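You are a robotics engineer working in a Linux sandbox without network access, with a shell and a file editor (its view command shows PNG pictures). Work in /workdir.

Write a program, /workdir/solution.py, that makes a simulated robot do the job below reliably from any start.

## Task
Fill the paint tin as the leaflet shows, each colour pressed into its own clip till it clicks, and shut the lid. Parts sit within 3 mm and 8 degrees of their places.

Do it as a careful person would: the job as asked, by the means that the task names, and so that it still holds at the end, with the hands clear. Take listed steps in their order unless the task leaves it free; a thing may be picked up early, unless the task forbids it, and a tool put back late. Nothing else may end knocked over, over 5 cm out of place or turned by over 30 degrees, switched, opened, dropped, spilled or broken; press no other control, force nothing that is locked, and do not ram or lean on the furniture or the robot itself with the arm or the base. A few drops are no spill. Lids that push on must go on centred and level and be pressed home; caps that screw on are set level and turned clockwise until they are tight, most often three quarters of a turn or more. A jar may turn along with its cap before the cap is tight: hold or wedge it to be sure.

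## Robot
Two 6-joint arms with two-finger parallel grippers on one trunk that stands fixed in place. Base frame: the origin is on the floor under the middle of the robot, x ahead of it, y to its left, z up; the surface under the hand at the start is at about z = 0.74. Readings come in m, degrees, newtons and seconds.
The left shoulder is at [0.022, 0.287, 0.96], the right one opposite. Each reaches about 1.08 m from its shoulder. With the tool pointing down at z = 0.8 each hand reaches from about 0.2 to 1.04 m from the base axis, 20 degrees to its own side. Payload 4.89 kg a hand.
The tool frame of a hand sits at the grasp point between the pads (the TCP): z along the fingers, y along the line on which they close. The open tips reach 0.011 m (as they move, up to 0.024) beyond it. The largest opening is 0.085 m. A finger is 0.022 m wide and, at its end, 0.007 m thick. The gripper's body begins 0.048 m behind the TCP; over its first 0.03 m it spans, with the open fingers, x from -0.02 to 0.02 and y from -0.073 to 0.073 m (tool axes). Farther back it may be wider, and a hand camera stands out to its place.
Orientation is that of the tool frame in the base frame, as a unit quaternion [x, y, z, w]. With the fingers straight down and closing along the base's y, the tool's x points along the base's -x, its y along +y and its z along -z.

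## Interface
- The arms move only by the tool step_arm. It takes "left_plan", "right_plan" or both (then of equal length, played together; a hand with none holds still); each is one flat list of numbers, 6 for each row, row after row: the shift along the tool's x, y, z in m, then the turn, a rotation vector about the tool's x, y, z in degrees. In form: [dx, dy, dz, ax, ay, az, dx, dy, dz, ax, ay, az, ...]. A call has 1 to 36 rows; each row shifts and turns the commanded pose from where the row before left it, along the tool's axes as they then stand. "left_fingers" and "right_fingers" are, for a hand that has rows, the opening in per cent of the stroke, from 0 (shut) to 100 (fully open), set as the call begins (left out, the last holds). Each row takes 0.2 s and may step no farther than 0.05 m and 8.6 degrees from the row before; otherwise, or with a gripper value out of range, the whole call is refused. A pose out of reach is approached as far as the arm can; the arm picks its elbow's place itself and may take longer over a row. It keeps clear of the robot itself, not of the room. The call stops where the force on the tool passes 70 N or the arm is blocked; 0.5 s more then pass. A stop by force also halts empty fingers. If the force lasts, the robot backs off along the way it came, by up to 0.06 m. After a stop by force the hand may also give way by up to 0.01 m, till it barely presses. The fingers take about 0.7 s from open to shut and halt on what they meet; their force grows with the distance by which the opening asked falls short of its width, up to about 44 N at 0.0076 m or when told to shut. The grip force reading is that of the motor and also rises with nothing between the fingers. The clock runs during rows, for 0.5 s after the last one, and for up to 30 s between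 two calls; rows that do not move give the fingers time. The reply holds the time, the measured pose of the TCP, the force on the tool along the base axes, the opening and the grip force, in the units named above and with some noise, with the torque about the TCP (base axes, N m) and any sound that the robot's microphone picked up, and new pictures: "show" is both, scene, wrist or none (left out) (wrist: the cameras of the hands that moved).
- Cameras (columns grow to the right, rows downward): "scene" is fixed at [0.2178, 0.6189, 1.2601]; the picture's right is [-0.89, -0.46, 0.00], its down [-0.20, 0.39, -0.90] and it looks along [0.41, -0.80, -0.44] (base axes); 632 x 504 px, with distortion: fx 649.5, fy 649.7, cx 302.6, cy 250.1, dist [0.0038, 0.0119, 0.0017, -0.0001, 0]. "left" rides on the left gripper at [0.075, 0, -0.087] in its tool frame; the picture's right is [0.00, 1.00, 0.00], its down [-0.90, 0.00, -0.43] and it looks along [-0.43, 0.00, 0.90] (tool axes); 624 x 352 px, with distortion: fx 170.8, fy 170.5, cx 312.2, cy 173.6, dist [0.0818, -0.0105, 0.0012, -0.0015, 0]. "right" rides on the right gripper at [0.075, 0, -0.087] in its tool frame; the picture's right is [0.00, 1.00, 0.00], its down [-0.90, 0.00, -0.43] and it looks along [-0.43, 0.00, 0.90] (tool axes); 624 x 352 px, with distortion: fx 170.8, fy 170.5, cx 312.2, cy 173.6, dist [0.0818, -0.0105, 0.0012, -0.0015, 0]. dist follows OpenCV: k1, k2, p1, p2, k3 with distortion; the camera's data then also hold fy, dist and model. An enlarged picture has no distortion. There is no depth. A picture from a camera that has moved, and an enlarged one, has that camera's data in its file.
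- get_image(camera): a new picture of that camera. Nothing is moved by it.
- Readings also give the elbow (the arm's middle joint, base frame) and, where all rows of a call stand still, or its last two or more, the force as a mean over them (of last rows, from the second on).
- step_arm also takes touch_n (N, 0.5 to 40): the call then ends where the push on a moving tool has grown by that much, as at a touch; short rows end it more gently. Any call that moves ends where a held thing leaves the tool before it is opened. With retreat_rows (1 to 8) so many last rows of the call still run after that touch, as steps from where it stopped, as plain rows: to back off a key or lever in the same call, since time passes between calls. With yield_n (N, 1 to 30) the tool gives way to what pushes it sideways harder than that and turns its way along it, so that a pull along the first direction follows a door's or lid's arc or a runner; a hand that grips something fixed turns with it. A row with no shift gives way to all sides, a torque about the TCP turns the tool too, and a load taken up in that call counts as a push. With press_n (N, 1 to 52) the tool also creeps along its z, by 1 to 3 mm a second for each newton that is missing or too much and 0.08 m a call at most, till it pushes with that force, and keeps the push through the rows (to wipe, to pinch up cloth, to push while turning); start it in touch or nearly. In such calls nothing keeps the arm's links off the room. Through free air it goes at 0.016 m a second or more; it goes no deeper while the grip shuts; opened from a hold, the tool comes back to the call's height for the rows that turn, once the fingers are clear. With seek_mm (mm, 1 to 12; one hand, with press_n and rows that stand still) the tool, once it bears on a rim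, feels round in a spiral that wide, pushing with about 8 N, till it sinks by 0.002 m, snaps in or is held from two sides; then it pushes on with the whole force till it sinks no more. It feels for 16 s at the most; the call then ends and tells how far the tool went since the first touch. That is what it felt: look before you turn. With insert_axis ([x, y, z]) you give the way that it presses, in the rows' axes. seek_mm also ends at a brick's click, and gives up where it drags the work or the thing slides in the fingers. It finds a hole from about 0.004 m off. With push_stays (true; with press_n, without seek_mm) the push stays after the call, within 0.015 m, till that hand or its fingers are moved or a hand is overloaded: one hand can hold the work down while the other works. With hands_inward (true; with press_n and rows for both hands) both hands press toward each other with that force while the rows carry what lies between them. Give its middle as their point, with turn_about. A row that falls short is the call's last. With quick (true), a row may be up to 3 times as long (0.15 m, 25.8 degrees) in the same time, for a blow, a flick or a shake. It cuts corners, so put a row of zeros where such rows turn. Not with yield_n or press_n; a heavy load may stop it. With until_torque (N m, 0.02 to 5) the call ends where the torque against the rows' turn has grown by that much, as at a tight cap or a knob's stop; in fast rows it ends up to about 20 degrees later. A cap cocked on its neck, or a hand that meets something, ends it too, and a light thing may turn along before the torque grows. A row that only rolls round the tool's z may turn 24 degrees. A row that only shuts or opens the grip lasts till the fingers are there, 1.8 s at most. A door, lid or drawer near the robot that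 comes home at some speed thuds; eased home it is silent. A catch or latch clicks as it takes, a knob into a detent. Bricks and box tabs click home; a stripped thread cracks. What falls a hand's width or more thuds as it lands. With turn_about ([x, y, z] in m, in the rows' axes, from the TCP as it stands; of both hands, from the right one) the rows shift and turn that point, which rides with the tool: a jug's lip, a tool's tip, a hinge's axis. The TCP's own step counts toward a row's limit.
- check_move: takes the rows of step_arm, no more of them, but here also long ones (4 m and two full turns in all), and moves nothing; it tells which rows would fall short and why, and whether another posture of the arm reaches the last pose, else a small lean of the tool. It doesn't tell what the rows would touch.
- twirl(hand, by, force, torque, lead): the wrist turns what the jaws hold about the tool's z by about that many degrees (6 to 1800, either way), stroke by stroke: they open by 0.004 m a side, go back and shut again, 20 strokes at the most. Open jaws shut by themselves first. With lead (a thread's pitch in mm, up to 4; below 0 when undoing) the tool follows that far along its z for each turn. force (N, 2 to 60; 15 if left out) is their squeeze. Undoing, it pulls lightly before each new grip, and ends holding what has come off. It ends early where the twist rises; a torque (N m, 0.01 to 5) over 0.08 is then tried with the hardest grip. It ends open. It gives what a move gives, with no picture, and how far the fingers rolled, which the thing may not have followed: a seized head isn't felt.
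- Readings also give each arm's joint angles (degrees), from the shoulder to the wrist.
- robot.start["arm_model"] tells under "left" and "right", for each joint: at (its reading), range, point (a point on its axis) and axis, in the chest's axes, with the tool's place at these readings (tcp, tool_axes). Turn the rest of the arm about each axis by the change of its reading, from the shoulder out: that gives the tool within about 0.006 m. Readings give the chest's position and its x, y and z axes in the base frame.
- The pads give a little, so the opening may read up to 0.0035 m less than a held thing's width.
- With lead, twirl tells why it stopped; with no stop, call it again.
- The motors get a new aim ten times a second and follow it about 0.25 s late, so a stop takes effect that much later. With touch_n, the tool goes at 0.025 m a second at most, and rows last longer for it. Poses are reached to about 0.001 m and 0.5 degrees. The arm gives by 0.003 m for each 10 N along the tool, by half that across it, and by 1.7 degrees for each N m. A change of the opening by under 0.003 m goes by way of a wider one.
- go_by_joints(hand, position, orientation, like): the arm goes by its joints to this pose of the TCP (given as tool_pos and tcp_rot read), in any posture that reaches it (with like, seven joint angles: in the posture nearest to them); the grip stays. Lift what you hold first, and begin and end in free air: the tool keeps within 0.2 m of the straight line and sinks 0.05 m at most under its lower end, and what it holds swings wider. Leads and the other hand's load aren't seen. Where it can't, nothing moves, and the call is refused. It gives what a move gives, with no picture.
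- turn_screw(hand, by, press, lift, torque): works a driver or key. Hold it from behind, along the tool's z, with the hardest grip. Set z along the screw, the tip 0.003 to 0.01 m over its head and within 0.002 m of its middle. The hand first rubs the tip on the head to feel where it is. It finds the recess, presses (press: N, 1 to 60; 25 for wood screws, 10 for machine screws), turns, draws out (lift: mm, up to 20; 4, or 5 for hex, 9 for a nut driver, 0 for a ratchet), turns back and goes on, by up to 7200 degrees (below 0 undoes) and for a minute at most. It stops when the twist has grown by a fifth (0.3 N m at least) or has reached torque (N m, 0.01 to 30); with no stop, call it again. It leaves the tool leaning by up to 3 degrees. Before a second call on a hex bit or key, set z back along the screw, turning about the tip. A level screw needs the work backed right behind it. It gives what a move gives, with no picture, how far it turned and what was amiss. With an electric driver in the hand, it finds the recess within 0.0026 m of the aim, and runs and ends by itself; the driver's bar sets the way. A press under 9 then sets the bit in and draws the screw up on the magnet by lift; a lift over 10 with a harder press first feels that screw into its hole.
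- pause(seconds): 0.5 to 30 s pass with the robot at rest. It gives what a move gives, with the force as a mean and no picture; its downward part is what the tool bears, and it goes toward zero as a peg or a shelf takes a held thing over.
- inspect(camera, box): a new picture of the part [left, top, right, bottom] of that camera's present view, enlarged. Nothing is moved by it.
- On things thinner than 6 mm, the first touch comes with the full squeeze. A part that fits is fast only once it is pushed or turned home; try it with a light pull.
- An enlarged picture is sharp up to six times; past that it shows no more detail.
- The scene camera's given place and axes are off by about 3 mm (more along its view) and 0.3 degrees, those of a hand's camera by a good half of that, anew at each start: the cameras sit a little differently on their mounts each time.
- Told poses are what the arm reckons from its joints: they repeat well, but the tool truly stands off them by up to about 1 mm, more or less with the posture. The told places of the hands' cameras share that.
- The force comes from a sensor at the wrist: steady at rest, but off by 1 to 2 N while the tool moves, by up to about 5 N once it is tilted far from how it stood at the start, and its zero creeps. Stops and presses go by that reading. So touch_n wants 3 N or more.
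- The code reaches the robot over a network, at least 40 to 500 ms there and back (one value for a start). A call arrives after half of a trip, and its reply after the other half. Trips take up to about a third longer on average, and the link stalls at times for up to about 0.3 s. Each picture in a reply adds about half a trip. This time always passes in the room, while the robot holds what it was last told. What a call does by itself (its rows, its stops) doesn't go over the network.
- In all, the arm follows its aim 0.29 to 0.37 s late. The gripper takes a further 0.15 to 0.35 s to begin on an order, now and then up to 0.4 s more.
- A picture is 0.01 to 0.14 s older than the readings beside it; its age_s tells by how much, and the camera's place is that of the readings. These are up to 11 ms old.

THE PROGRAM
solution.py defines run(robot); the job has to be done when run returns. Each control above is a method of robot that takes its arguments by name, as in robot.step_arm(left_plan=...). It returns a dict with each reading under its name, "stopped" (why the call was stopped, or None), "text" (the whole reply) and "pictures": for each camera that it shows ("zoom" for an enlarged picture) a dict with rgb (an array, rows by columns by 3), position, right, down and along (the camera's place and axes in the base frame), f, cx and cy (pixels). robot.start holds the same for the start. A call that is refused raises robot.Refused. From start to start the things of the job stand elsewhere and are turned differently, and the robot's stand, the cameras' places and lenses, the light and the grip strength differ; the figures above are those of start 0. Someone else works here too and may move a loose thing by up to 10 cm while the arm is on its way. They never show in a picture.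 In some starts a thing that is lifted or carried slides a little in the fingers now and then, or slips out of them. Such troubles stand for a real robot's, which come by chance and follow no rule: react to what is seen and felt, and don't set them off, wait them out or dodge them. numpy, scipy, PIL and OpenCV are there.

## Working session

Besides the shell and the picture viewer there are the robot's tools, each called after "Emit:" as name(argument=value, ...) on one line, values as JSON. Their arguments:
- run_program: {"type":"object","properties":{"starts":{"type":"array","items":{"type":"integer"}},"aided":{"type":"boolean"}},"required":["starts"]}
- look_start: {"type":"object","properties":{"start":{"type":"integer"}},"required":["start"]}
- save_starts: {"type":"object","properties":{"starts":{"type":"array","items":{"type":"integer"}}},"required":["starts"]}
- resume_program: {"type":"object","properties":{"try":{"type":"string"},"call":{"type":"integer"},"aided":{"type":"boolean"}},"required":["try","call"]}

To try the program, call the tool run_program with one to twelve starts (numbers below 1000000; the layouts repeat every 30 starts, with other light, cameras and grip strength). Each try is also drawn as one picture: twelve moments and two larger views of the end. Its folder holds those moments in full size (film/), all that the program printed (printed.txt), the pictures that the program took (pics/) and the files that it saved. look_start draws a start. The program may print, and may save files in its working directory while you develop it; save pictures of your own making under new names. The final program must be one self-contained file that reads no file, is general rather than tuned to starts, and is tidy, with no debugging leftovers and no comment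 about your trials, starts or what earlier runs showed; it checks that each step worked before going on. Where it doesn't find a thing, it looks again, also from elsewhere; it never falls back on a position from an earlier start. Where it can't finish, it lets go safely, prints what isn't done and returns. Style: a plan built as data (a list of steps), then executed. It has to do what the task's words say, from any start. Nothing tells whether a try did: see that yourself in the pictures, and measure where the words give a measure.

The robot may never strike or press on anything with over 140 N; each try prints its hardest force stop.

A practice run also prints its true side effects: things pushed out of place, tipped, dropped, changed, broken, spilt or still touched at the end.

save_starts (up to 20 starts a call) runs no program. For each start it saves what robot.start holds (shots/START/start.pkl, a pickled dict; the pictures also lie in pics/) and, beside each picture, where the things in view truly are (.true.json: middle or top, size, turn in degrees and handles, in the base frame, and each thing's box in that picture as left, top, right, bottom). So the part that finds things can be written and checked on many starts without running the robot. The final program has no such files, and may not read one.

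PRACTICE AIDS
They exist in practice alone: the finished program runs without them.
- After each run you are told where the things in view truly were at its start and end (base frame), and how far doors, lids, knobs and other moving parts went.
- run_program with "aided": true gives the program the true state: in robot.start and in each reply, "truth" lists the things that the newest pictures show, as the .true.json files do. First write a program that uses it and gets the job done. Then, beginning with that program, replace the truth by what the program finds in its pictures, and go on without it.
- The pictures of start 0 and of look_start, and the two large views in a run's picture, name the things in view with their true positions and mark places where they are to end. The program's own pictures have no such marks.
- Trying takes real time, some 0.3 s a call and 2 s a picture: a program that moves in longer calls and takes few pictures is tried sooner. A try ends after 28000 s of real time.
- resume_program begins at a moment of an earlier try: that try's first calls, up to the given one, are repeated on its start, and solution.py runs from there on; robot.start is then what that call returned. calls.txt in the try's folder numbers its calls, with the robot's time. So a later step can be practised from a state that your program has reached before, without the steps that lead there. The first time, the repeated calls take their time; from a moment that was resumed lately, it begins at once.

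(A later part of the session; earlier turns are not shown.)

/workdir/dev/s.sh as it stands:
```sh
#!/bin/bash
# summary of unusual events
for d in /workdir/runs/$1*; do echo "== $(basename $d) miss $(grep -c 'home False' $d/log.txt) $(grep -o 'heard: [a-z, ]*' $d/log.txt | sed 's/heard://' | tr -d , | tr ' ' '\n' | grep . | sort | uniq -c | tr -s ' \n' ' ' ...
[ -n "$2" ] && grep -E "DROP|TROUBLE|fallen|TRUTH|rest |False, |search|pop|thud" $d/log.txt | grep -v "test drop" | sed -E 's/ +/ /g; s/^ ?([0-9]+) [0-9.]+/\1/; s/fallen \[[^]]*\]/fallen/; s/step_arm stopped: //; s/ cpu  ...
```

Emit:
run_program(starts=[63,69,74,76,78,79,80,81,84,85,87,88])

```text
start 63: the program ran to its end; ended at 864 s after 451 calls; force stops 0; side effects: none; picture: runs/022_start63/film.png
truly, at the start (base frame, m): paint tin middle [0.663, -0.186, 0.747], turned 89.0 degrees; travel brush middle [0.559, -0.127, 0.754], turned -89.0 degrees; dabbing pad middle [0.624, -0.028, 0.747], turned 164.0 degrees; water dipper middle [0.811, -0.378, 0.747], turned -115.0 degrees; watercolour block middle [0.481, -0.273, 0.746], turned 84.0 degrees; watercolour block middle [0.684, 0.118, 0.746], turned -43.0 degrees; watercolour block middle [0.803, -0.248, 0.746], turned -85.0 degrees; watercolour block middle [0.488, 0.112, 0.746], turned 135.0 degrees; watercolour block middle [0.803, 0.11, 0.746], turned 143.0 degrees; watercolour block middle [0.625, -0.317, 0.746], turned 106.0 degrees; watercolour block middle [0.647, 0.187, 0.746], turned -27.0 degrees; watercolour block middle [0.564, -0.281, 0.746], turned 54.0 degrees; watercolour block middle [0.55, -0.02, 0.746], turned 5.0 degrees; watercolour block middle [0.43, -0.27, 0.746], turned -92.0 degrees;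 watercolour block middle [0.602, 0.05, 0.746], turned 24.0 degrees; watercolour block middle [0.805, -0.063, 0.746], turned -129.0 degrees
truly, at the end (base frame, m): paint tin middle [0.659, -0.182, 0.747], turned 88.0 degrees; travel brush middle [0.658, -0.197, 0.752], turned 88.0 degrees; dabbing pad middle [0.631, -0.109, 0.752], turned -92.0 degrees; water dipper middle [0.691, -0.111, 0.753], turned -27.0 degrees; watercolour block middle [0.624, -0.255, 0.752], turned 88.0 degrees; watercolour block middle [0.625, -0.233, 0.752], turned -91.0 degrees; watercolour block middle [0.625, -0.21, 0.752], turned -91.0 degrees; watercolour block middle [0.626, -0.188, 0.752], turned -92.0 degrees; watercolour block middle [0.627, -0.166, 0.752], turned 88.0 degrees; watercolour block middle [0.627, -0.143, 0.752], turned -92.0 degrees; watercolour block middle [0.69, -0.257, 0.752], turned -92.0 degrees; watercolour block middle [0.69, -0.235, 0.752], turned -92.0 degrees; watercolour block middle [0.691, -0.212, 0.752], turned -92.0 degrees; watercolour block middle [0.692, -0.19, 0.752], turned -91.0 degrees; watercolour block middle [0.693, -0.168, 0.752], turned 88.0 degrees; watercolour block middle [0.693, -0.145, 0.752], turned -92.0 degrees
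brown: stopped in row 8 (right hand): the held thing left the tool; trying again
brown: stopped in row 20 (right hand): the held thing left the tool; trying again
brown: it is not where it was; trying again

start 69: the program ran to its end; ended at 1052 s after 346 calls; force stops 0; side effects: none; picture: runs/022_start69/film.png
truly, at the start (base frame, m): paint tin middle [0.753, -0.155, 0.747], turned 159.0 degrees; travel brush middle [0.576, -0.075, 0.754], turned -118.0 degrees; dabbing pad middle [0.801, 0.095, 0.747], turned -99.0 degrees; water dipper middle [0.472, -0.007, 0.747], turned 124.0 degrees; watercolour block middle [0.6, -0.307, 0.746], turned 67.0 degrees; watercolour block middle [0.61, 0.056, 0.746], turned 100.0 degrees; watercolour block middle [0.694, -0.353, 0.746], turned -21.0 degrees; watercolour block middle [0.7, 0.015, 0.746], turned 27.0 degrees; watercolour block middle [0.707, 0.152, 0.746], turned -176.0 degrees; watercolour block middle [0.709, -0.464, 0.746], turned -17.0 degrees; watercolour block middle [0.66, 0.08, 0.746], turned -100.0 degrees; watercolour block middle [0.775, -0.345, 0.746], turned -74.0 degrees; watercolour block middle [0.772, 0.199, 0.746], turned 105.0 degrees; watercolour block middle [0.729, -0.276, 0.746], turned -174.0 degrees; watercolour block middle [0.562, 0.108, 0.746], turned -163.0 degrees; watercolour block middle [0.585, -0.181, 0.746], turned 145.0 degrees
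truly, at the end (base frame, m): paint tin middle [0.74, -0.157, 0.747], turned 161.0 degrees; travel brush middle [0.576, -0.075, 0.754], turned -118.0 degrees; dabbing pad middle [0.801, 0.095, 0.747], turned -99.0 degrees; water dipper middle [0.472, -0.007, 0.747], turned 124.0 degrees; watercolour block middle [0.8, -0.212, 0.752], turned -18.0 degrees; watercolour block middle [0.778, -0.205, 0.752], turned -18.0 degrees; watercolour block middle [0.757, -0.198, 0.752], turned -19.0 degrees; watercolour block middle [0.736, -0.191, 0.752], turned -19.0 degrees; watercolour block middle [0.715, -0.184, 0.752], turned 162.0 degrees; watercolour block middle [0.694, -0.176, 0.752], turned 161.0 degrees; watercolour block middle [0.66, 0.08, 0.746], turned -100.0 degrees; watercolour block middle [0.772, 0.199, 0.746], turned 105.0 degrees; watercolour block middle [0.562, 0.108, 0.746], turned -163.0 degrees; watercolour block middle [0.585, -0.181, 0.746], turned 145.0 degrees
blue: stopped in row 1 (right hand): the held thing left the tool; trying again
blue: the fingers did not close on it; trying again
blue: the fingers did not close on it; trying again
blue: the fingers did not close on it; trying again
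blue: the fingers did not close on it; trying again
blue: the fingers did not close on it; trying again
blue: the fingers did not close on it; trying again
blue: the fingers did not close on it; trying again
blue: the fingers did not close on it; trying again
blue: the fingers did not close on it; trying again
blue: the fingers did not close on it; trying again
blue: the fingers did not close on it; trying again
blue: the fingers did not close on it; trying again
Stopped: the blue could not be seated. Not done: press the blue block into its clip; press the teal block into its clip; press the green block into its clip; press the tan block into its clip; press the brown block into its clip; press the grey block into its clip; press the black block into its clip; put the dipper in its place; put the pad in its place; put the brush in its place; look the tray over; shut the lid.

start 74: the program ran to its end; ended at 606 s after 351 calls; force stops 0; side effects: none; picture: runs/022_start74/film.png
truly, at the start (base frame, m): paint tin middle [0.868, -0.094, 0.747], turned -76.0 degrees; travel brush middle [0.722, -0.139, 0.754], turned -72.0 degrees; dabbing pad middle [0.588, -0.162, 0.747], turned -136.0 degrees; water dipper middle [0.794, -0.322, 0.747], turned 70.0 degrees; watercolour block middle [0.911, -0.248, 0.746], turned 39.0 degrees; watercolour block middle [0.824, 0.117, 0.746], turned 95.0 degrees; watercolour block middle [0.704, -0.416, 0.746], turned 69.0 degrees; watercolour block middle [0.574, 0.001, 0.746], turned -121.0 degrees; watercolour block middle [0.701, 0.111, 0.746], turned 157.0 degrees; watercolour block middle [0.654, -0.321, 0.746], turned -179.0 degrees; watercolour block middle [0.826, 0.061, 0.746], turned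 -133.0 degrees; watercolour block middle [0.854, -0.328, 0.746], turned 171.0 degrees; watercolour block middle [0.648, -0.025, 0.746], turned 75.0 degrees; watercolour block middle [0.743, -0.341, 0.746], turned 133.0 degrees; watercolour block middle [0.651, -0.094, 0.746], turned 83.0 degrees; watercolour block middle [0.657, 0.061, 0.746], turned -20.0 degrees
truly, at the end (base frame, m): paint tin middle [0.867, -0.097, 0.747], turned -75.0 degrees; travel brush middle [0.864, -0.083, 0.752], turned -75.0 degrees; dabbing pad middle [0.915, -0.159, 0.752], turned 105.0 degrees; water dipper middle [0.858, -0.174, 0.753], turned -4.0 degrees; watercolour block middle [0.88, -0.017, 0.752], turned 105.0 degrees; watercolour block middle [0.886, -0.039, 0.752], turned 105.0 degrees; watercolour block middle [0.892, -0.06, 0.752], turned 105.0 degrees; watercolour block middle [0.898, -0.082, 0.752], turned 105.0 degrees; watercolour block middle [0.903, -0.104, 0.752], turned 105.0 degrees; watercolour block middle [0.909, -0.125, 0.752], turned 104.0 degrees; watercolour block middle [0.816, -0.034, 0.752], turned -75.0 degrees; watercolour block middle [0.822, -0.056, 0.752], turned -75.0 degrees; watercolour block middle [0.828, -0.077, 0.752], turned 105.0 degrees; watercolour block middle [0.834, -0.099, 0.752], turned 105.0 degrees; watercolour block middle [0.84, -0.121, 0.752], turned -75.0 degrees; watercolour block middle [0.845, -0.142, 0.752], turned -75.0 degrees

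start 76: the program ran to its end; ended at 175 s after 63 calls; force stops 0; side effects: none; picture: runs/022_start76/film.png
truly, at the start (base frame, m): paint tin middle [0.741, -0.244, 0.747], turned -87.0 degrees; travel brush middle [0.617, -0.214, 0.754], turned -93.0 degrees; dabbing pad middle [0.556, -0.267, 0.747], turned -131.0 degrees; water dipper middle [0.655, -0.446, 0.747], turned 66.0 degrees; watercolour block middle [0.672, -0.389, 0.746], turned 96.0 degrees; watercolour block middle [0.888, 0.053, 0.746], turned -127.0 degrees; watercolour block middle [0.605, -0.504, 0.746], turned -51.0 degrees; watercolour block middle [0.74, -0.007, 0.746], turned 175.0 degrees; watercolour block middle [0.549, 0.003, 0.746], turned 47.0 degrees; watercolour block middle [0.796, -0.451, 0.746], turned 143.0 degrees; watercolour block middle [0.541, -0.078, 0.746], turned 99.0 degrees; watercolour block middle [0.635, -0.111, 0.746], turned 158.0 degrees; watercolour block middle [0.737, 0.094, 0.746], turned 79.0 degrees; watercolour block middle [0.716, -0.439, 0.746], turned 97.0 degrees; watercolour block middle [0.591, -0.045, 0.746], turned -178.0 degrees; watercolour block middle [0.748, -0.058, 0.746], turned -47.0 degrees
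truly, at the end (base frame, m): paint tin middle [0.741, -0.244, 0.747], turned -87.0 degrees; travel brush middle [0.617, -0.214, 0.754], turned -93.0 degrees; dabbing pad middle [0.556, -0.267, 0.747], turned -131.0 degrees; water dipper middle [0.655, -0.446, 0.747], turned 66.0 degrees; watercolour block middle [0.672, -0.389, 0.746], turned 96.0 degrees; watercolour block middle [0.888, 0.053, 0.746], turned -127.0 degrees; watercolour block middle [0.605, -0.504, 0.746], turned -51.0 degrees; watercolour block middle [0.74, -0.007, 0.746], turned 175.0 degrees; watercolour block middle [0.549, 0.003, 0.746], turned 47.0 degrees; watercolour block middle [0.796, -0.451, 0.746], turned 143.0 degrees; watercolour block middle [0.541, -0.078, 0.746], turned 99.0 degrees; watercolour block middle [0.635, -0.111, 0.746], turned 158.0 degrees; watercolour block middle [0.737, 0.094, 0.746], turned 79.0 degrees; watercolour block middle [0.716, -0.439, 0.746], turned 97.0 degrees; watercolour block middle [0.591, -0.045, 0.746], turned -178.0 degrees; watercolour block middle [0.748, -0.058, 0.746], turned -47.0 degrees
Stopped: not found: orange. Not done: find the parts; press the yellow block into its clip; press the orange block into its clip; press the red block into its clip; press the pink block into its clip; press the purple block into its clip; press the blue block into its clip; press the teal block into its clip; press the green block into its clip; press the tan block into its clip; press the brown block into its clip; press the grey block into its clip; press the black block into its clip; put the dipper in its place; put the pad in its place; put the brush in its place; look the tray over; shut the lid.

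start 78: the program ran to its end; ended at 830 s after 374 calls; force stops 0; side effects: none; picture: runs/022_start78/film.png
truly, at the start (base frame, m): paint tin middle [0.746, -0.056, 0.747], turned -15.0 degrees; travel brush middle [0.603, -0.129, 0.754], turned -98.0 degrees; dabbing pad middle [0.623, 0.121, 0.747], turned 152.0 degrees; water dipper middle [0.443, -0.149, 0.747], turned -166.0 degrees; watercolour block middle [0.629, -0.367, 0.746], turned -7.0 degrees; watercolour block middle [0.772, 0.057, 0.746], turned -7.0 degrees; watercolour block middle [0.535, -0.311, 0.746], turned -103.0 degrees; watercolour block middle [0.817, 0.12, 0.746], turned 91.0 degrees; watercolour block middle [0.606, -0.027, 0.746], turned -82.0 degrees; watercolour block middle [0.67, -0.17, 0.746], turned 19.0 degrees; watercolour block middle [0.725, 0.195, 0.746], turned -98.0 degrees; watercolour block middle [0.825, -0.288, 0.746], turned -93.0 degrees; watercolour block middle [0.632, -0.251, 0.746], turned -130.0 degrees; watercolour block middle [0.744, -0.422, 0.746], turned -114.0 degrees; watercolour block middle [0.51, 0.023, 0.746], turned 178.0 degrees; watercolour block middle [0.486, -0.051, 0.746], turned -25.0 degrees
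truly, at the end (base frame, m): paint tin middle [0.742, -0.059, 0.747], turned -16.0 degrees; travel brush middle [0.727, -0.056, 0.752], turned -16.0 degrees; dabbing pad middle [0.819, -0.051, 0.752], turned 164.0 degrees; water dipper middle [0.802, -0.108, 0.753], turned 163.0 degrees; watercolour block middle [0.68, -0.007, 0.752], turned 163.0 degrees; watercolour block middle [0.702, -0.013, 0.752], turned 164.0 degrees; watercolour block middle [0.723, -0.02, 0.752], turned -16.0 degrees; watercolour block middle [0.745, -0.026, 0.752], turned 163.0 degrees; watercolour block middle [0.766, -0.032, 0.752], turned 164.0 degrees; watercolour block middle [0.788, -0.038, 0.752], turned -16.0 degrees; watercolour block middle [0.662, -0.071, 0.752], turned -16.0 degrees; watercolour block middle [0.683, -0.077, 0.752], turned -16.0 degrees; watercolour block middle [0.705, -0.083, 0.752], turned -16.0 degrees; watercolour block middle [0.727, -0.089, 0.752], turned 164.0 degrees; watercolour block middle [0.748, -0.095, 0.752], turned 164.0 degrees; watercolour block middle [0.77, -0.102, 0.752], turned -16.0 degrees

start 79: the program ran to its end; ended at 696 s after 364 calls; force stops 0; side effects: none; picture: runs/022_start79/film.png
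truly, at the start (base frame, m): paint tin middle [0.654, -0.307, 0.747], turned -93.0 degrees; travel brush middle [0.56, -0.139, 0.754], turned -91.0 degrees; dabbing pad middle [0.514, -0.386, 0.747], turned -26.0 degrees; water dipper middle [0.329, -0.273, 0.747], turned 27.0 degrees; watercolour block middle [0.484, -0.149, 0.746], turned -166.0 degrees; watercolour block middle [0.496, -0.076, 0.746], turned -12.0 degrees; watercolour block middle [0.672, -0.159, 0.746], turned -145.0 degrees; watercolour block middle [0.707, -0.042, 0.746], turned 126.0 degrees; watercolour block middle [0.566, -0.041, 0.746], turned -167.0 degrees; watercolour block middle [0.761, -0.508, 0.746], turned -90.0 degrees; watercolour block middle [0.684, 0.045, 0.746], turned -55.0 degrees; watercolour block middle [0.404, -0.439, 0.746], turned -118.0 degrees; watercolour block middle [0.681, 0.1, 0.746], turned 72.0 degrees; watercolour block middle [0.383, -0.195, 0.746], turned -170.0 degrees; watercolour block middle [0.657, -0.085, 0.746], turned -73.0 degrees; watercolour block middle [0.745, -0.445, 0.746], turned 39.0 degrees
truly, at the end (base frame, m): paint tin middle [0.656, -0.311, 0.747], turned -93.0 degrees; travel brush middle [0.658, -0.298, 0.752], turned -93.0 degrees; dabbing pad middle [0.682, -0.385, 0.752], turned -93.0 degrees; water dipper middle [0.622, -0.381, 0.753], turned -66.0 degrees; watercolour block middle [0.693, -0.239, 0.752], turned -93.0 degrees; watercolour block middle [0.692, -0.262, 0.752], turned 87.0 degrees; watercolour block middle [0.691, -0.284, 0.752], turned -94.0 degrees; watercolour block middle [0.689, -0.307, 0.752], turned -93.0 degrees; watercolour block middle [0.688, -0.329, 0.752], turned 87.0 degrees; watercolour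 block middle [0.687, -0.351, 0.752], turned 87.0 degrees; watercolour block middle [0.627, -0.236, 0.752], turned 87.0 degrees; watercolour block middle [0.626, -0.258, 0.752], turned -93.0 degrees; watercolour block middle [0.625, -0.28, 0.752], turned 87.0 degrees; watercolour block middle [0.624, -0.303, 0.752], turned -94.0 degrees; watercolour block middle [0.622, -0.325, 0.752], turned 87.0 degrees; watercolour block middle [0.621, -0.347, 0.752], turned 87.0 degrees

start 80: the program ran to its end; ended at 752 s after 432 calls; force stops 0; side effects: none; picture: runs/022_start80/film.png
truly, at the start (base frame, m): paint tin middle [0.624, -0.118, 0.747], turned -94.0 degrees; travel brush middle [0.51, -0.18, 0.754], turned -103.0 degrees; dabbing pad middle [0.521, -0.007, 0.747], turned -95.0 degrees; water dipper middle [0.674, -0.363, 0.747], turned -15.0 degrees; watercolour block middle [0.725, -0.32, 0.746], turned 7.0 degrees; watercolour block middle [0.426, -0.16, 0.746], turned 121.0 degrees; watercolour block middle [0.628, -0.313, 0.746], turned 129.0 degrees; watercolour block middle [0.734, 0.021, 0.746], turned -17.0 degrees; watercolour block middle [0.645, 0.035, 0.746], turned 11.0 degrees; watercolour block middle [0.413, -0.209, 0.746], turned -165.0 degrees; watercolour block middle [0.448, 0.152, 0.746], turned 11.0 degrees; watercolour block middle [0.566, -0.264, 0.746], turned 138.0 degrees; watercolour block middle [0.755, 0.165, 0.746], turned -170.0 degrees; watercolour block middle [0.464, -0.286, 0.746], turned -52.0 degrees; watercolour block middle [0.562, 0.19, 0.746], turned -112.0 degrees; watercolour block middle [0.74, -0.389, 0.746], turned -153.0 degrees
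truly, at the end (base frame, m): paint tin middle [0.626, -0.122, 0.747], turned -93.0 degrees; travel brush middle [0.627, -0.108, 0.752], turned -93.0 degrees; dabbing pad middle [0.651, -0.196, 0.752], turned 87.0 degrees; water dipper middle [0.591, -0.193, 0.753], turned -108.0 degrees; watercolour block middle [0.663, -0.051, 0.752], turned 86.0 degrees; watercolour block middle [0.662, -0.073, 0.752], turned -93.0 degrees; watercolour block middle [0.66, -0.095, 0.752], turned -94.0 degrees; watercolour block middle [0.659, -0.118, 0.752], turned -93.0 degrees; watercolour block middle [0.658, -0.14, 0.752], turned 87.0 degrees; watercolour block middle [0.656, -0.162, 0.752], turned 87.0 degrees; watercolour block middle [0.597, -0.047, 0.752], turned 86.0 degrees; watercolour block middle [0.596, -0.069, 0.752], turned -93.0 degrees; watercolour block middle [0.594, -0.091, 0.752], turned -94.0 degrees; watercolour block middle [0.593, -0.114, 0.752], turned 86.0 degrees; watercolour block middle [0.592, -0.136, 0.752], turned -93.0 degrees; watercolour block middle [0.59, -0.158, 0.752], turned 87.0 degrees
yellow: stopped in row 10 (right hand): the held thing left the tool; trying again
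brown: stopped in row 2 (right hand): the held thing left the tool; trying again

start 81: the program ran to its end; ended at 865 s after 465 calls; force stops 0; side effects: none; picture: runs/022_start81/film.png
truly, at the start (base frame, m): paint tin middle [0.769, -0.115, 0.747], turned 16.0 degrees; travel brush middle [0.618, -0.117, 0.754], turned -96.0 degrees; dabbing pad middle [0.587, 0.016, 0.747], turned 127.0 degrees; water dipper middle [0.537, -0.279, 0.747], turned 87.0 degrees; watercolour block middle [0.807, -0.247, 0.746], turned -162.0 degrees; watercolour block middle [0.816, 0.032, 0.746], turned -77.0 degrees; watercolour block middle [0.811, -0.336, 0.746], turned 89.0 degrees; watercolour block middle [0.692, 0.007, 0.746], turned 54.0 degrees; watercolour block middle [0.478, -0.099, 0.746], turned 150.0 degrees; watercolour block middle [0.634, -0.367, 0.746], turned -89.0 degrees; watercolour block middle [0.615, 0.113, 0.746], turned -165.0 degrees; watercolour block middle [0.748, -0.268, 0.746], turned 84.0 degrees; watercolour block middle [0.551, -0.141, 0.746], turned -77.0 degrees; watercolour block middle [0.762, -0.378, 0.746], turned 68.0 degrees; watercolour block middle [0.747, 0.135, 0.746], turned 97.0 degrees; watercolour block middle [0.662, -0.322, 0.746], turned -132.0 degrees
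truly, at the end (base frame, m): paint tin middle [0.767, -0.114, 0.747], turned 16.0 degrees; travel brush middle [0.754, -0.118, 0.752], turned 15.0 degrees; dabbing pad middle [0.828, -0.065, 0.752], turned -164.0 degrees; water dipper middle [0.844, -0.124, 0.753], turned 88.0 degrees; watercolour block middle [0.687, -0.103, 0.752], turned -164.0 degrees; watercolour block middle [0.708, -0.097, 0.752], turned -164.0 degrees; watercolour block middle [0.73, -0.09, 0.752], turned -164.0 degrees; watercolour block middle [0.751, -0.084, 0.752], turned 16.0 degrees; watercolour block middle [0.773, -0.078, 0.752], turned -164.0 degrees; watercolour block middle [0.795, -0.072, 0.752], turned 16.0 degrees; watercolour block middle [0.704, -0.166, 0.752], turned -164.0 degrees; watercolour block middle [0.726, -0.16, 0.752], turned 16.0 degrees; watercolour block middle [0.748, -0.154, 0.752], turned -165.0 degrees; watercolour block middle [0.769, -0.148, 0.752], turned 16.0 degrees; watercolour block middle [0.791, -0.142, 0.752], turned 15.0 degrees; watercolour block middle [0.812, -0.136, 0.752], turned -164.0 degrees
grey: stopped in row 31 (right hand): the held thing left the tool; trying again

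start 84: the program ran to its end; ended at 7 s after 2 calls; force stops 0; side effects: none; picture: runs/022_start84/film.png
truly, at the start (base frame, m): paint tin middle [0.617, -0.149, 0.747], turned -88.0 degrees; travel brush middle [0.515, -0.068, 0.754], turned -90.0 degrees; dabbing pad middle [0.438, -0.06, 0.747], turned -140.0 degrees; water dipper middle [0.745, -0.336, 0.747], turned 81.0 degrees; watercolour block middle [0.732, -0.249, 0.746], turned -104.0 degrees; watercolour block middle [0.386, -0.168, 0.746], turned -30.0 degrees; watercolour block middle [0.52, -0.228, 0.746], turned 84.0 degrees; watercolour block middle [0.733, 0.036, 0.746], turned 9.0 degrees; watercolour block middle [0.564, 0.114, 0.746], turned -135.0 degrees; watercolour block middle [0.733, -0.423, 0.746], turned 154.0 degrees; watercolour block middle [0.561, 0.026, 0.746], turned -33.0 degrees; watercolour block middle [0.602, -0.328, 0.746], turned -74.0 degrees; watercolour block middle [0.537, -0.3, 0.746], turned -179.0 degrees; watercolour block middle [0.494, -0.322, 0.746], turned -167.0 degrees; watercolour block middle [0.666, 0.1, 0.746], turned 171.0 degrees; watercolour block middle [0.594, -0.393, 0.746], turned -83.0 degrees
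truly, at the end (base frame, m): paint tin middle [0.617, -0.149, 0.747], turned -88.0 degrees; travel brush middle [0.515, -0.068, 0.754], turned -90.0 degrees; dabbing pad middle [0.438, -0.06, 0.747], turned -140.0 degrees; water dipper middle [0.745, -0.336, 0.747], turned 81.0 degrees; watercolour block middle [0.732, -0.249, 0.746], turned -104.0 degrees; watercolour block middle [0.386, -0.168, 0.746], turned -30.0 degrees; watercolour block middle [0.52, -0.228, 0.746], turned 84.0 degrees; watercolour block middle [0.733, 0.036, 0.746], turned 9.0 degrees; watercolour block middle [0.564, 0.114, 0.746], turned -135.0 degrees; watercolour block middle [0.733, -0.423, 0.746], turned 154.0 degrees; watercolour block middle [0.561, 0.026, 0.746], turned -33.0 degrees; watercolour block middle [0.602, -0.328, 0.746], turned -74.0 degrees; watercolour block middle [0.537, -0.3, 0.746], turned -179.0 degrees; watercolour block middle [0.494, -0.322, 0.746], turned -167.0 degrees; watercolour block middle [0.666, 0.1, 0.746], turned 171.0 degrees; watercolour block middle [0.594, -0.393, 0.746], turned -83.0 degrees
Stopped: the right hand finds no free way. Not done: find the tin; find the parts; press the yellow block into its clip; press the orange block into its clip; press the red block into its clip; press the pink block into its clip; press the purple block into its clip; press the blue block into its clip; press the teal block into its clip; press the green block into its clip; press the tan block into its clip; press the brown block into its clip; press the grey block into its clip; press the black block into its clip; put the dipper in its place; put the pad in its place; put the brush in its place; look the tray over; shut the lid.

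start 85: the program ran to its end; ended at 616 s after 360 calls; force stops 0; side effects: none; picture: runs/022_start85/film.png
truly, at the start (base frame, m): paint tin middle [0.618, -0.211, 0.747], turned -83.0 degrees; travel brush middle [0.473, -0.183, 0.754], turned -117.0 degrees; dabbing pad middle [0.738, -0.041, 0.747], turned -86.0 degrees; water dipper middle [0.389, -0.277, 0.747], turned 63.0 degrees; watercolour block middle [0.542, -0.472, 0.746], turned 128.0 degrees; watercolour block middle [0.518, 0.016, 0.746], turned -160.0 degrees; watercolour block middle [0.44, -0.275, 0.746], turned -171.0 degrees; watercolour block middle [0.45, -0.02, 0.746], turned -14.0 degrees; watercolour block middle [0.655, 0.003, 0.746], turned 0.0 degrees; watercolour block middle [0.631, -0.461, 0.746], turned 128.0 degrees; watercolour block middle [0.604, 0.016, 0.746], turned -53.0 degrees; watercolour block middle [0.739, -0.472, 0.746], turned 117.0 degrees; watercolour block middle [0.64, 0.101, 0.746], turned 88.0 degrees; watercolour block middle [0.688, -0.35, 0.746], turned -29.0 degrees; watercolour block middle [0.502, -0.078, 0.746], turned -49.0 degrees; watercolour block middle [0.5, -0.326, 0.746], turned 165.0 degrees
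truly, at the end (base frame, m): paint tin middle [0.617, -0.213, 0.747], turned -83.0 degrees; travel brush middle [0.616, -0.199, 0.752], turned -83.0 degrees; dabbing pad middle [0.655, -0.281, 0.752], turned -84.0 degrees; water dipper middle [0.596, -0.288, 0.753], turned -20.0 degrees; watercolour block middle [0.641, -0.136, 0.752], turned -84.0 degrees; watercolour block middle [0.644, -0.158, 0.752], turned -84.0 degrees; watercolour block middle [0.646, -0.18, 0.752], turned -84.0 degrees; watercolour block middle [0.649, -0.202, 0.752], turned 97.0 degrees; watercolour block middle [0.652, -0.225, 0.752], turned -83.0 degrees; watercolour block middle [0.654, -0.247, 0.752], turned 97.0 degrees; watercolour block middle [0.576, -0.143, 0.752], turned 97.0 degrees; watercolour block middle [0.578, -0.165, 0.752], turned -83.0 degrees; watercolour block middle [0.581, -0.188, 0.752], turned 97.0 degrees; watercolour block middle [0.583, -0.21, 0.752], turned 97.0 degrees; watercolour block middle [0.586, -0.232, 0.752], turned -83.0 degrees; watercolour block middle [0.589, -0.254, 0.752], turned 96.0 degrees

start 87: the program ran to its end; ended at 810 s after 411 calls; force stops 0; side effects: none; picture: runs/022_start87/film.png
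truly, at the start (base frame, m): paint tin middle [0.743, -0.103, 0.747], turned -89.0 degrees; travel brush middle [0.633, -0.187, 0.754], turned -79.0 degrees; dabbing pad middle [0.67, 0.09, 0.747], turned 91.0 degrees; water dipper middle [0.602, 0.031, 0.747], turned 70.0 degrees; watercolour block middle [0.591, -0.379, 0.746], turned 60.0 degrees; watercolour block middle [0.863, 0.005, 0.746], turned -43.0 degrees; watercolour block middle [0.672, -0.328, 0.746], turned 168.0 degrees; watercolour block middle [0.586, 0.192, 0.746], turned 144.0 degrees; watercolour block middle [0.552, -0.087, 0.746], turned -141.0 degrees; watercolour block middle [0.842, -0.249, 0.746], turned -120.0 degrees; watercolour block middle [0.549, 0.101, 0.746], turned -106.0 degrees; watercolour block middle [0.819, -0.41, 0.746], turned -82.0 degrees; watercolour block middle [0.559, -0.209, 0.746], turned -122.0 degrees; watercolour block middle [0.779, -0.326, 0.746], turned -169.0 degrees; watercolour block middle [0.814, 0.105, 0.746], turned 117.0 degrees; tape spindle middle [0.726, 0.301, 0.781], turned -90.0 degrees
truly, at the end (base frame, m): paint tin middle [0.742, -0.104, 0.747], turned -90.0 degrees; travel brush middle [0.741, -0.089, 0.752], turned -90.0 degrees; dabbing pad middle [0.772, -0.175, 0.752], turned -89.0 degrees; water dipper middle [0.712, -0.176, 0.753], turned -50.0 degrees; watercolour block middle [0.774, -0.03, 0.752], turned 91.0 degrees; watercolour block middle [0.774, -0.052, 0.752], turned 90.0 degrees; watercolour block middle [0.774, -0.074, 0.752], turned -89.0 degrees; watercolour block middle [0.775, -0.097, 0.752], turned -90.0 degrees; watercolour block middle [0.775, -0.119, 0.752], turned -90.0 degrees; watercolour block middle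 [0.775, -0.142, 0.752], turned -89.0 degrees; watercolour block middle [0.708, -0.03, 0.752], turned -89.0 degrees; watercolour block middle [0.708, -0.052, 0.752], turned 91.0 degrees; watercolour block middle [0.708, -0.075, 0.752], turned -90.0 degrees; watercolour block middle [0.709, -0.097, 0.752], turned -89.0 degrees; watercolour block middle [0.709, -0.12, 0.752], turned 90.0 degrees; watercolour block middle [0.709, -0.142, 0.752], turned 91.0 degrees
truly, parts that move: paint tin lid turns from 0 (shut) to 112 (open) degrees: 112 at the start, 68 to 112 on the way, 112 at the end

start 88: the program ran to its end; ended at 696 s after 407 calls; force stops 0; side effects: none; picture: runs/022_start88/film.png
truly, at the start (base frame, m): paint tin middle [0.651, -0.077, 0.747], turned 5.0 degrees; travel brush middle [0.51, -0.154, 0.754], turned -91.0 degrees; dabbing pad middle [0.485, 0.118, 0.747], turned 29.0 degrees; water dipper middle [0.388, -0.137, 0.747], turned 65.0 degrees; watercolour block middle [0.448, -0.131, 0.746], turned 55.0 degrees; watercolour block middle [0.614, 0.047, 0.746], turned 95.0 degrees; watercolour block middle [0.517, -0.29, 0.746], turned -78.0 degrees; watercolour block middle [0.494, -0.043, 0.746], turned -37.0 degrees; watercolour block middle [0.694, 0.088, 0.746], turned 161.0 degrees; watercolour block middle [0.638, -0.414, 0.746], turned 89.0 degrees; watercolour block middle [0.392, -0.014, 0.746], turned -130.0 degrees; watercolour block middle [0.601, -0.346, 0.746], turned 34.0 degrees; watercolour block middle [0.572, -0.178, 0.746], turned 19.0 degrees; watercolour block middle [0.735, -0.372, 0.746], turned 168.0 degrees; watercolour block middle [0.707, 0.041, 0.746], turned 93.0 degrees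; watercolour block middle [0.462, -0.239, 0.746], turned 135.0 degrees
truly, at the end (base frame, m): paint tin middle [0.651, -0.078, 0.747], turned 4.0 degrees; travel brush middle [0.636, -0.079, 0.752], turned 3.0 degrees; dabbing pad middle [0.721, -0.043, 0.752], turned 3.0 degrees; water dipper middle [0.725, -0.103, 0.753], turned 52.0 degrees; watercolour block middle [0.576, -0.05, 0.752], turned -176.0 degrees; watercolour block middle [0.598, -0.048, 0.752], turned -176.0 degrees; watercolour block middle [0.62, -0.047, 0.752], turned -176.0 degrees; watercolour block middle [0.643, -0.045, 0.752], turned 3.0 degrees; watercolour block middle [0.665, -0.044, 0.752], turned -177.0 degrees; watercolour block middle [0.687, -0.043, 0.752], turned -177.0 degrees; watercolour block middle [0.58, -0.116, 0.752], turned -177.0 degrees; watercolour block middle [0.602, -0.114, 0.752], turned 3.0 degrees; watercolour block middle [0.624, -0.113, 0.752], turned 4.0 degrees; watercolour block middle [0.647, -0.111, 0.752], turned -177.0 degrees; watercolour block middle [0.669, -0.11, 0.752], turned 4.0 degrees; watercolour block middle [0.691, -0.108, 0.752], turned -176.0 degrees
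pad: it is not where it was; trying again
```

```bash
cd /workdir; dev/s.sh 022 v | grep -v "search 400"
```

```text
== 022_start63 miss 0  12 snap  lid 24.7  ight True [-0.91  0.26 -2.41] eft True [-0.25 -0.05  0.85] 
169 pick (green, right, 30, lean 30, False, 150, None)
203 pick (tan, right, 19.0, lean 0, False, 66, None)
245 TROUBLE insert stopped in row 8 (right hand): the held thing left the tool
255 fallen score 1.00 [ 445.01 -288.25 747.48] tilt 3
264 TROUBLE insert stopped in row 20 (right hand): the held thing left the tool
274 fallen score 0.75 [ 690.73 -234.17 761.21] tilt 146
274 search 130 3
280 TROUBLE pick it is not where it was
289 fallen score 0.74 [ 623.79 -232.63 761.11] tilt 163
289 search 130 3
387 pick (brush, right, 9.0, lean 30, False, 218, None)
== 022_start69 miss 0  6 snap   ight True [-1.07 -0.21 -0.5 ] 
126 pick (blue, right, 19.0, lean 20, False, 120, None)
153 TROUBLE press_home stopped in row 1 (right hand): the held thing left the tool
164 fallen score 0.95 [ 705.66 -169.01 754.14] tilt 8
164 pick (blue, right, np.float64(31.45448267190433), lean 7, False, 152, rest 1)
171 TROUBLE pick the fingers did not close on it
180 fallen score 0.99 [ 695.6 -174.33 754.1 ] tilt 4
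180 pick (blue, right, np.float64(19.000000000000004), lean 4, False, 389, rest 1)
186 TROUBLE pick the fingers did not close on it
195 fallen score 0.97 [ 695.8 -174.01 753.83] tilt 5
195 pick (blue, right, np.float64(19.000000000000004), lean 5, False, 404, rest 1)
202 TROUBLE pick the fingers did not close on it
212 fallen score 0.98 [ 695.78 -173.97 754.19] tilt 5
212 pick (blue, right, np.float64(34.648232278140824), lean 10, False, 260, rest 1)
219 TROUBLE pick the fingers did not close on it
228 fallen score 0.98 [ 693.88 -176.63 752. ] tilt 4
228 pick (blue, right, np.float64(19.000000000000004), lean 13, False, 397, rest 1)
234 TROUBLE pick the fingers did not close on it
243 fallen score 0.97 [ 693.91 -176.69 752.55] tilt 4
243 pick (blue, right, np.float64(19.000000000000007), lean 13, False, 399, rest 1)
250 TROUBLE pick the fingers did not close on it
260 fallen score 0.99 [ 693.72 -176.48 752.43] tilt 5
260 pick (blue, right, np.float64(19.000000000000007), lean 5, False, 384, rest 1)
267 TROUBLE pick the fingers did not close on it
277 fallen score 0.98 [ 693.59 -176.32 752.47] tilt 6
277 pick (blue, right, np.float64(19.000000000000007), lean 11, False, 386, rest 1)
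284 TROUBLE pick the fingers did not close on it
294 fallen score 0.96 [ 693.67 -176.39 752.59] tilt 6
294 pick (blue, right, np.float64(19.000000000000004), lean 25, False, 426, rest 1)
300 TROUBLE pick the fingers did not close on it
309 fallen score 0.97 [ 693.67 -176.49 752.59] tilt 6
309 pick (blue, right, np.float64(19.000000000000004), lean 12, False, 394, rest 1)
315 TROUBLE pick the fingers did not close on it
324 fallen score 0.97 [ 693.59 -176.53 752.19] tilt 6
324 pick (blue, right, np.float64(19.000000000000004), lean 6, False, 410, rest 1)
330 TROUBLE pick the fingers did not close on it
339 fallen score 0.97 [ 694.06 -176.81 752.05] tilt 3
339 pick (blue, right, np.float64(19.000000000000007), lean 17, False, 426, rest 1)
345 TROUBLE pick the fingers did not close on it
345 TROUBLE fit the blue could not be seated
== 022_start74 miss 0  12 snap  lid 24.6  ight True [-0.17  0.92  0.39] 
== 022_start76 miss 0   ight True [ 0.32  2.89 -0.73] 
== 022_start78 miss 0  12 snap  lid 24.9  ight True [-3.9  -0.21  1.32] eft True [-0.78  0.86  0.35] 
51 pick (orange, left, 19.0, lean 30, False, 152, None)
== 022_start79 miss 0  1 pop 13 snap 1 thud  lid 24.0  ight True [ 0.04  0.68 -1.15] 
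211 None [heard: pop] [ 623.8 -279.1 776.6] [-0.4, 0.0, 0.5] 0.0339
357 None [heard: thud] [ 599.3 -308.2 777.6] [-0.8, 0.0, 1.0] 0.0444
== 022_start80 miss 4  12 snap  lid 24.3  ight True [-1.93  0.62  0.5 ] 
41 TROUBLE insert stopped in row 10 (right hand): the held thing left the tool
51 fallen score 1.03 [ 663.18 -307.11 745.97] tilt 6
108 pick (pink, right, 19.0, lean 0, False, 87, None)
246 TROUBLE insert stopped in row 2 (right hand): the held thing left the tool
256 fallen score 1.01 [ 463.89 -281.44 747.39] tilt 0
== 022_start81 miss 1  4 pop 16 snap  lid 23.8  ight True [-3.72 -0.81  1.67] eft True [-0.44  0.64 -0.46] 
50 pick (orange, left, 30, lean 20, False, 141, None)
106 pick (pink, right, 19.0, lean 20, False, 142, None)
261 TROUBLE insert stopped in row 31 (right hand): the held thing left the tool
271 fallen score 0.81 [ 645.18 -165.74 750.04] tilt 90
271 pick (grey, right, np.float64(30.0), lean 0, False, 188, rest 0)
291 fallen score 1.00 [ 649.33 -224.56 749.57] tilt 89
291 pick (grey, right, np.float64(30.0), lean 45, False, 48, rest 1)
311 fallen score 0.98 [ 675.19 -249.66 746.18] tilt 4
411 None [heard: pop, pop, pop, pop] [ 749.5 -119. 774.1] [-1.2, 0.8, -1.3] 0.0125
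== 022_start84 miss 0   
1 TROUBLE find_tin the right hand finds no free way
== 022_start85 miss 0  1 pop 13 snap  lid 24.5  ight True [-1.37 -0.55 -2.22] 
202 pick (brown, right, 19.0, lean 0, False, 60, None)
250 None [heard: pop] [ 586.9 -232.5 775.8] [0.3, 0.5, 2.3] 0.03
== 022_start87 miss 0  12 snap  lid 24.6  ight True [-0.1   0.73  2.87] eft True [ 0.03  0.96 -2.87] 
== 022_start88 miss 0  12 snap  lid 24.6  ight True [-0.24 -1.63 -1.63] 
50 pick (orange, right, 30, lean 30, False, 150, None)
124 pick (purple, right, 19.0, lean 10, False, 90, None)
251 pick (grey, right, 30, lean 30, False, 150, None)
323 TROUBLE pick it is not where it was
332 fallen score 0.30 [410.05 76.21 747.07] tilt 4
332 search 130 3
```

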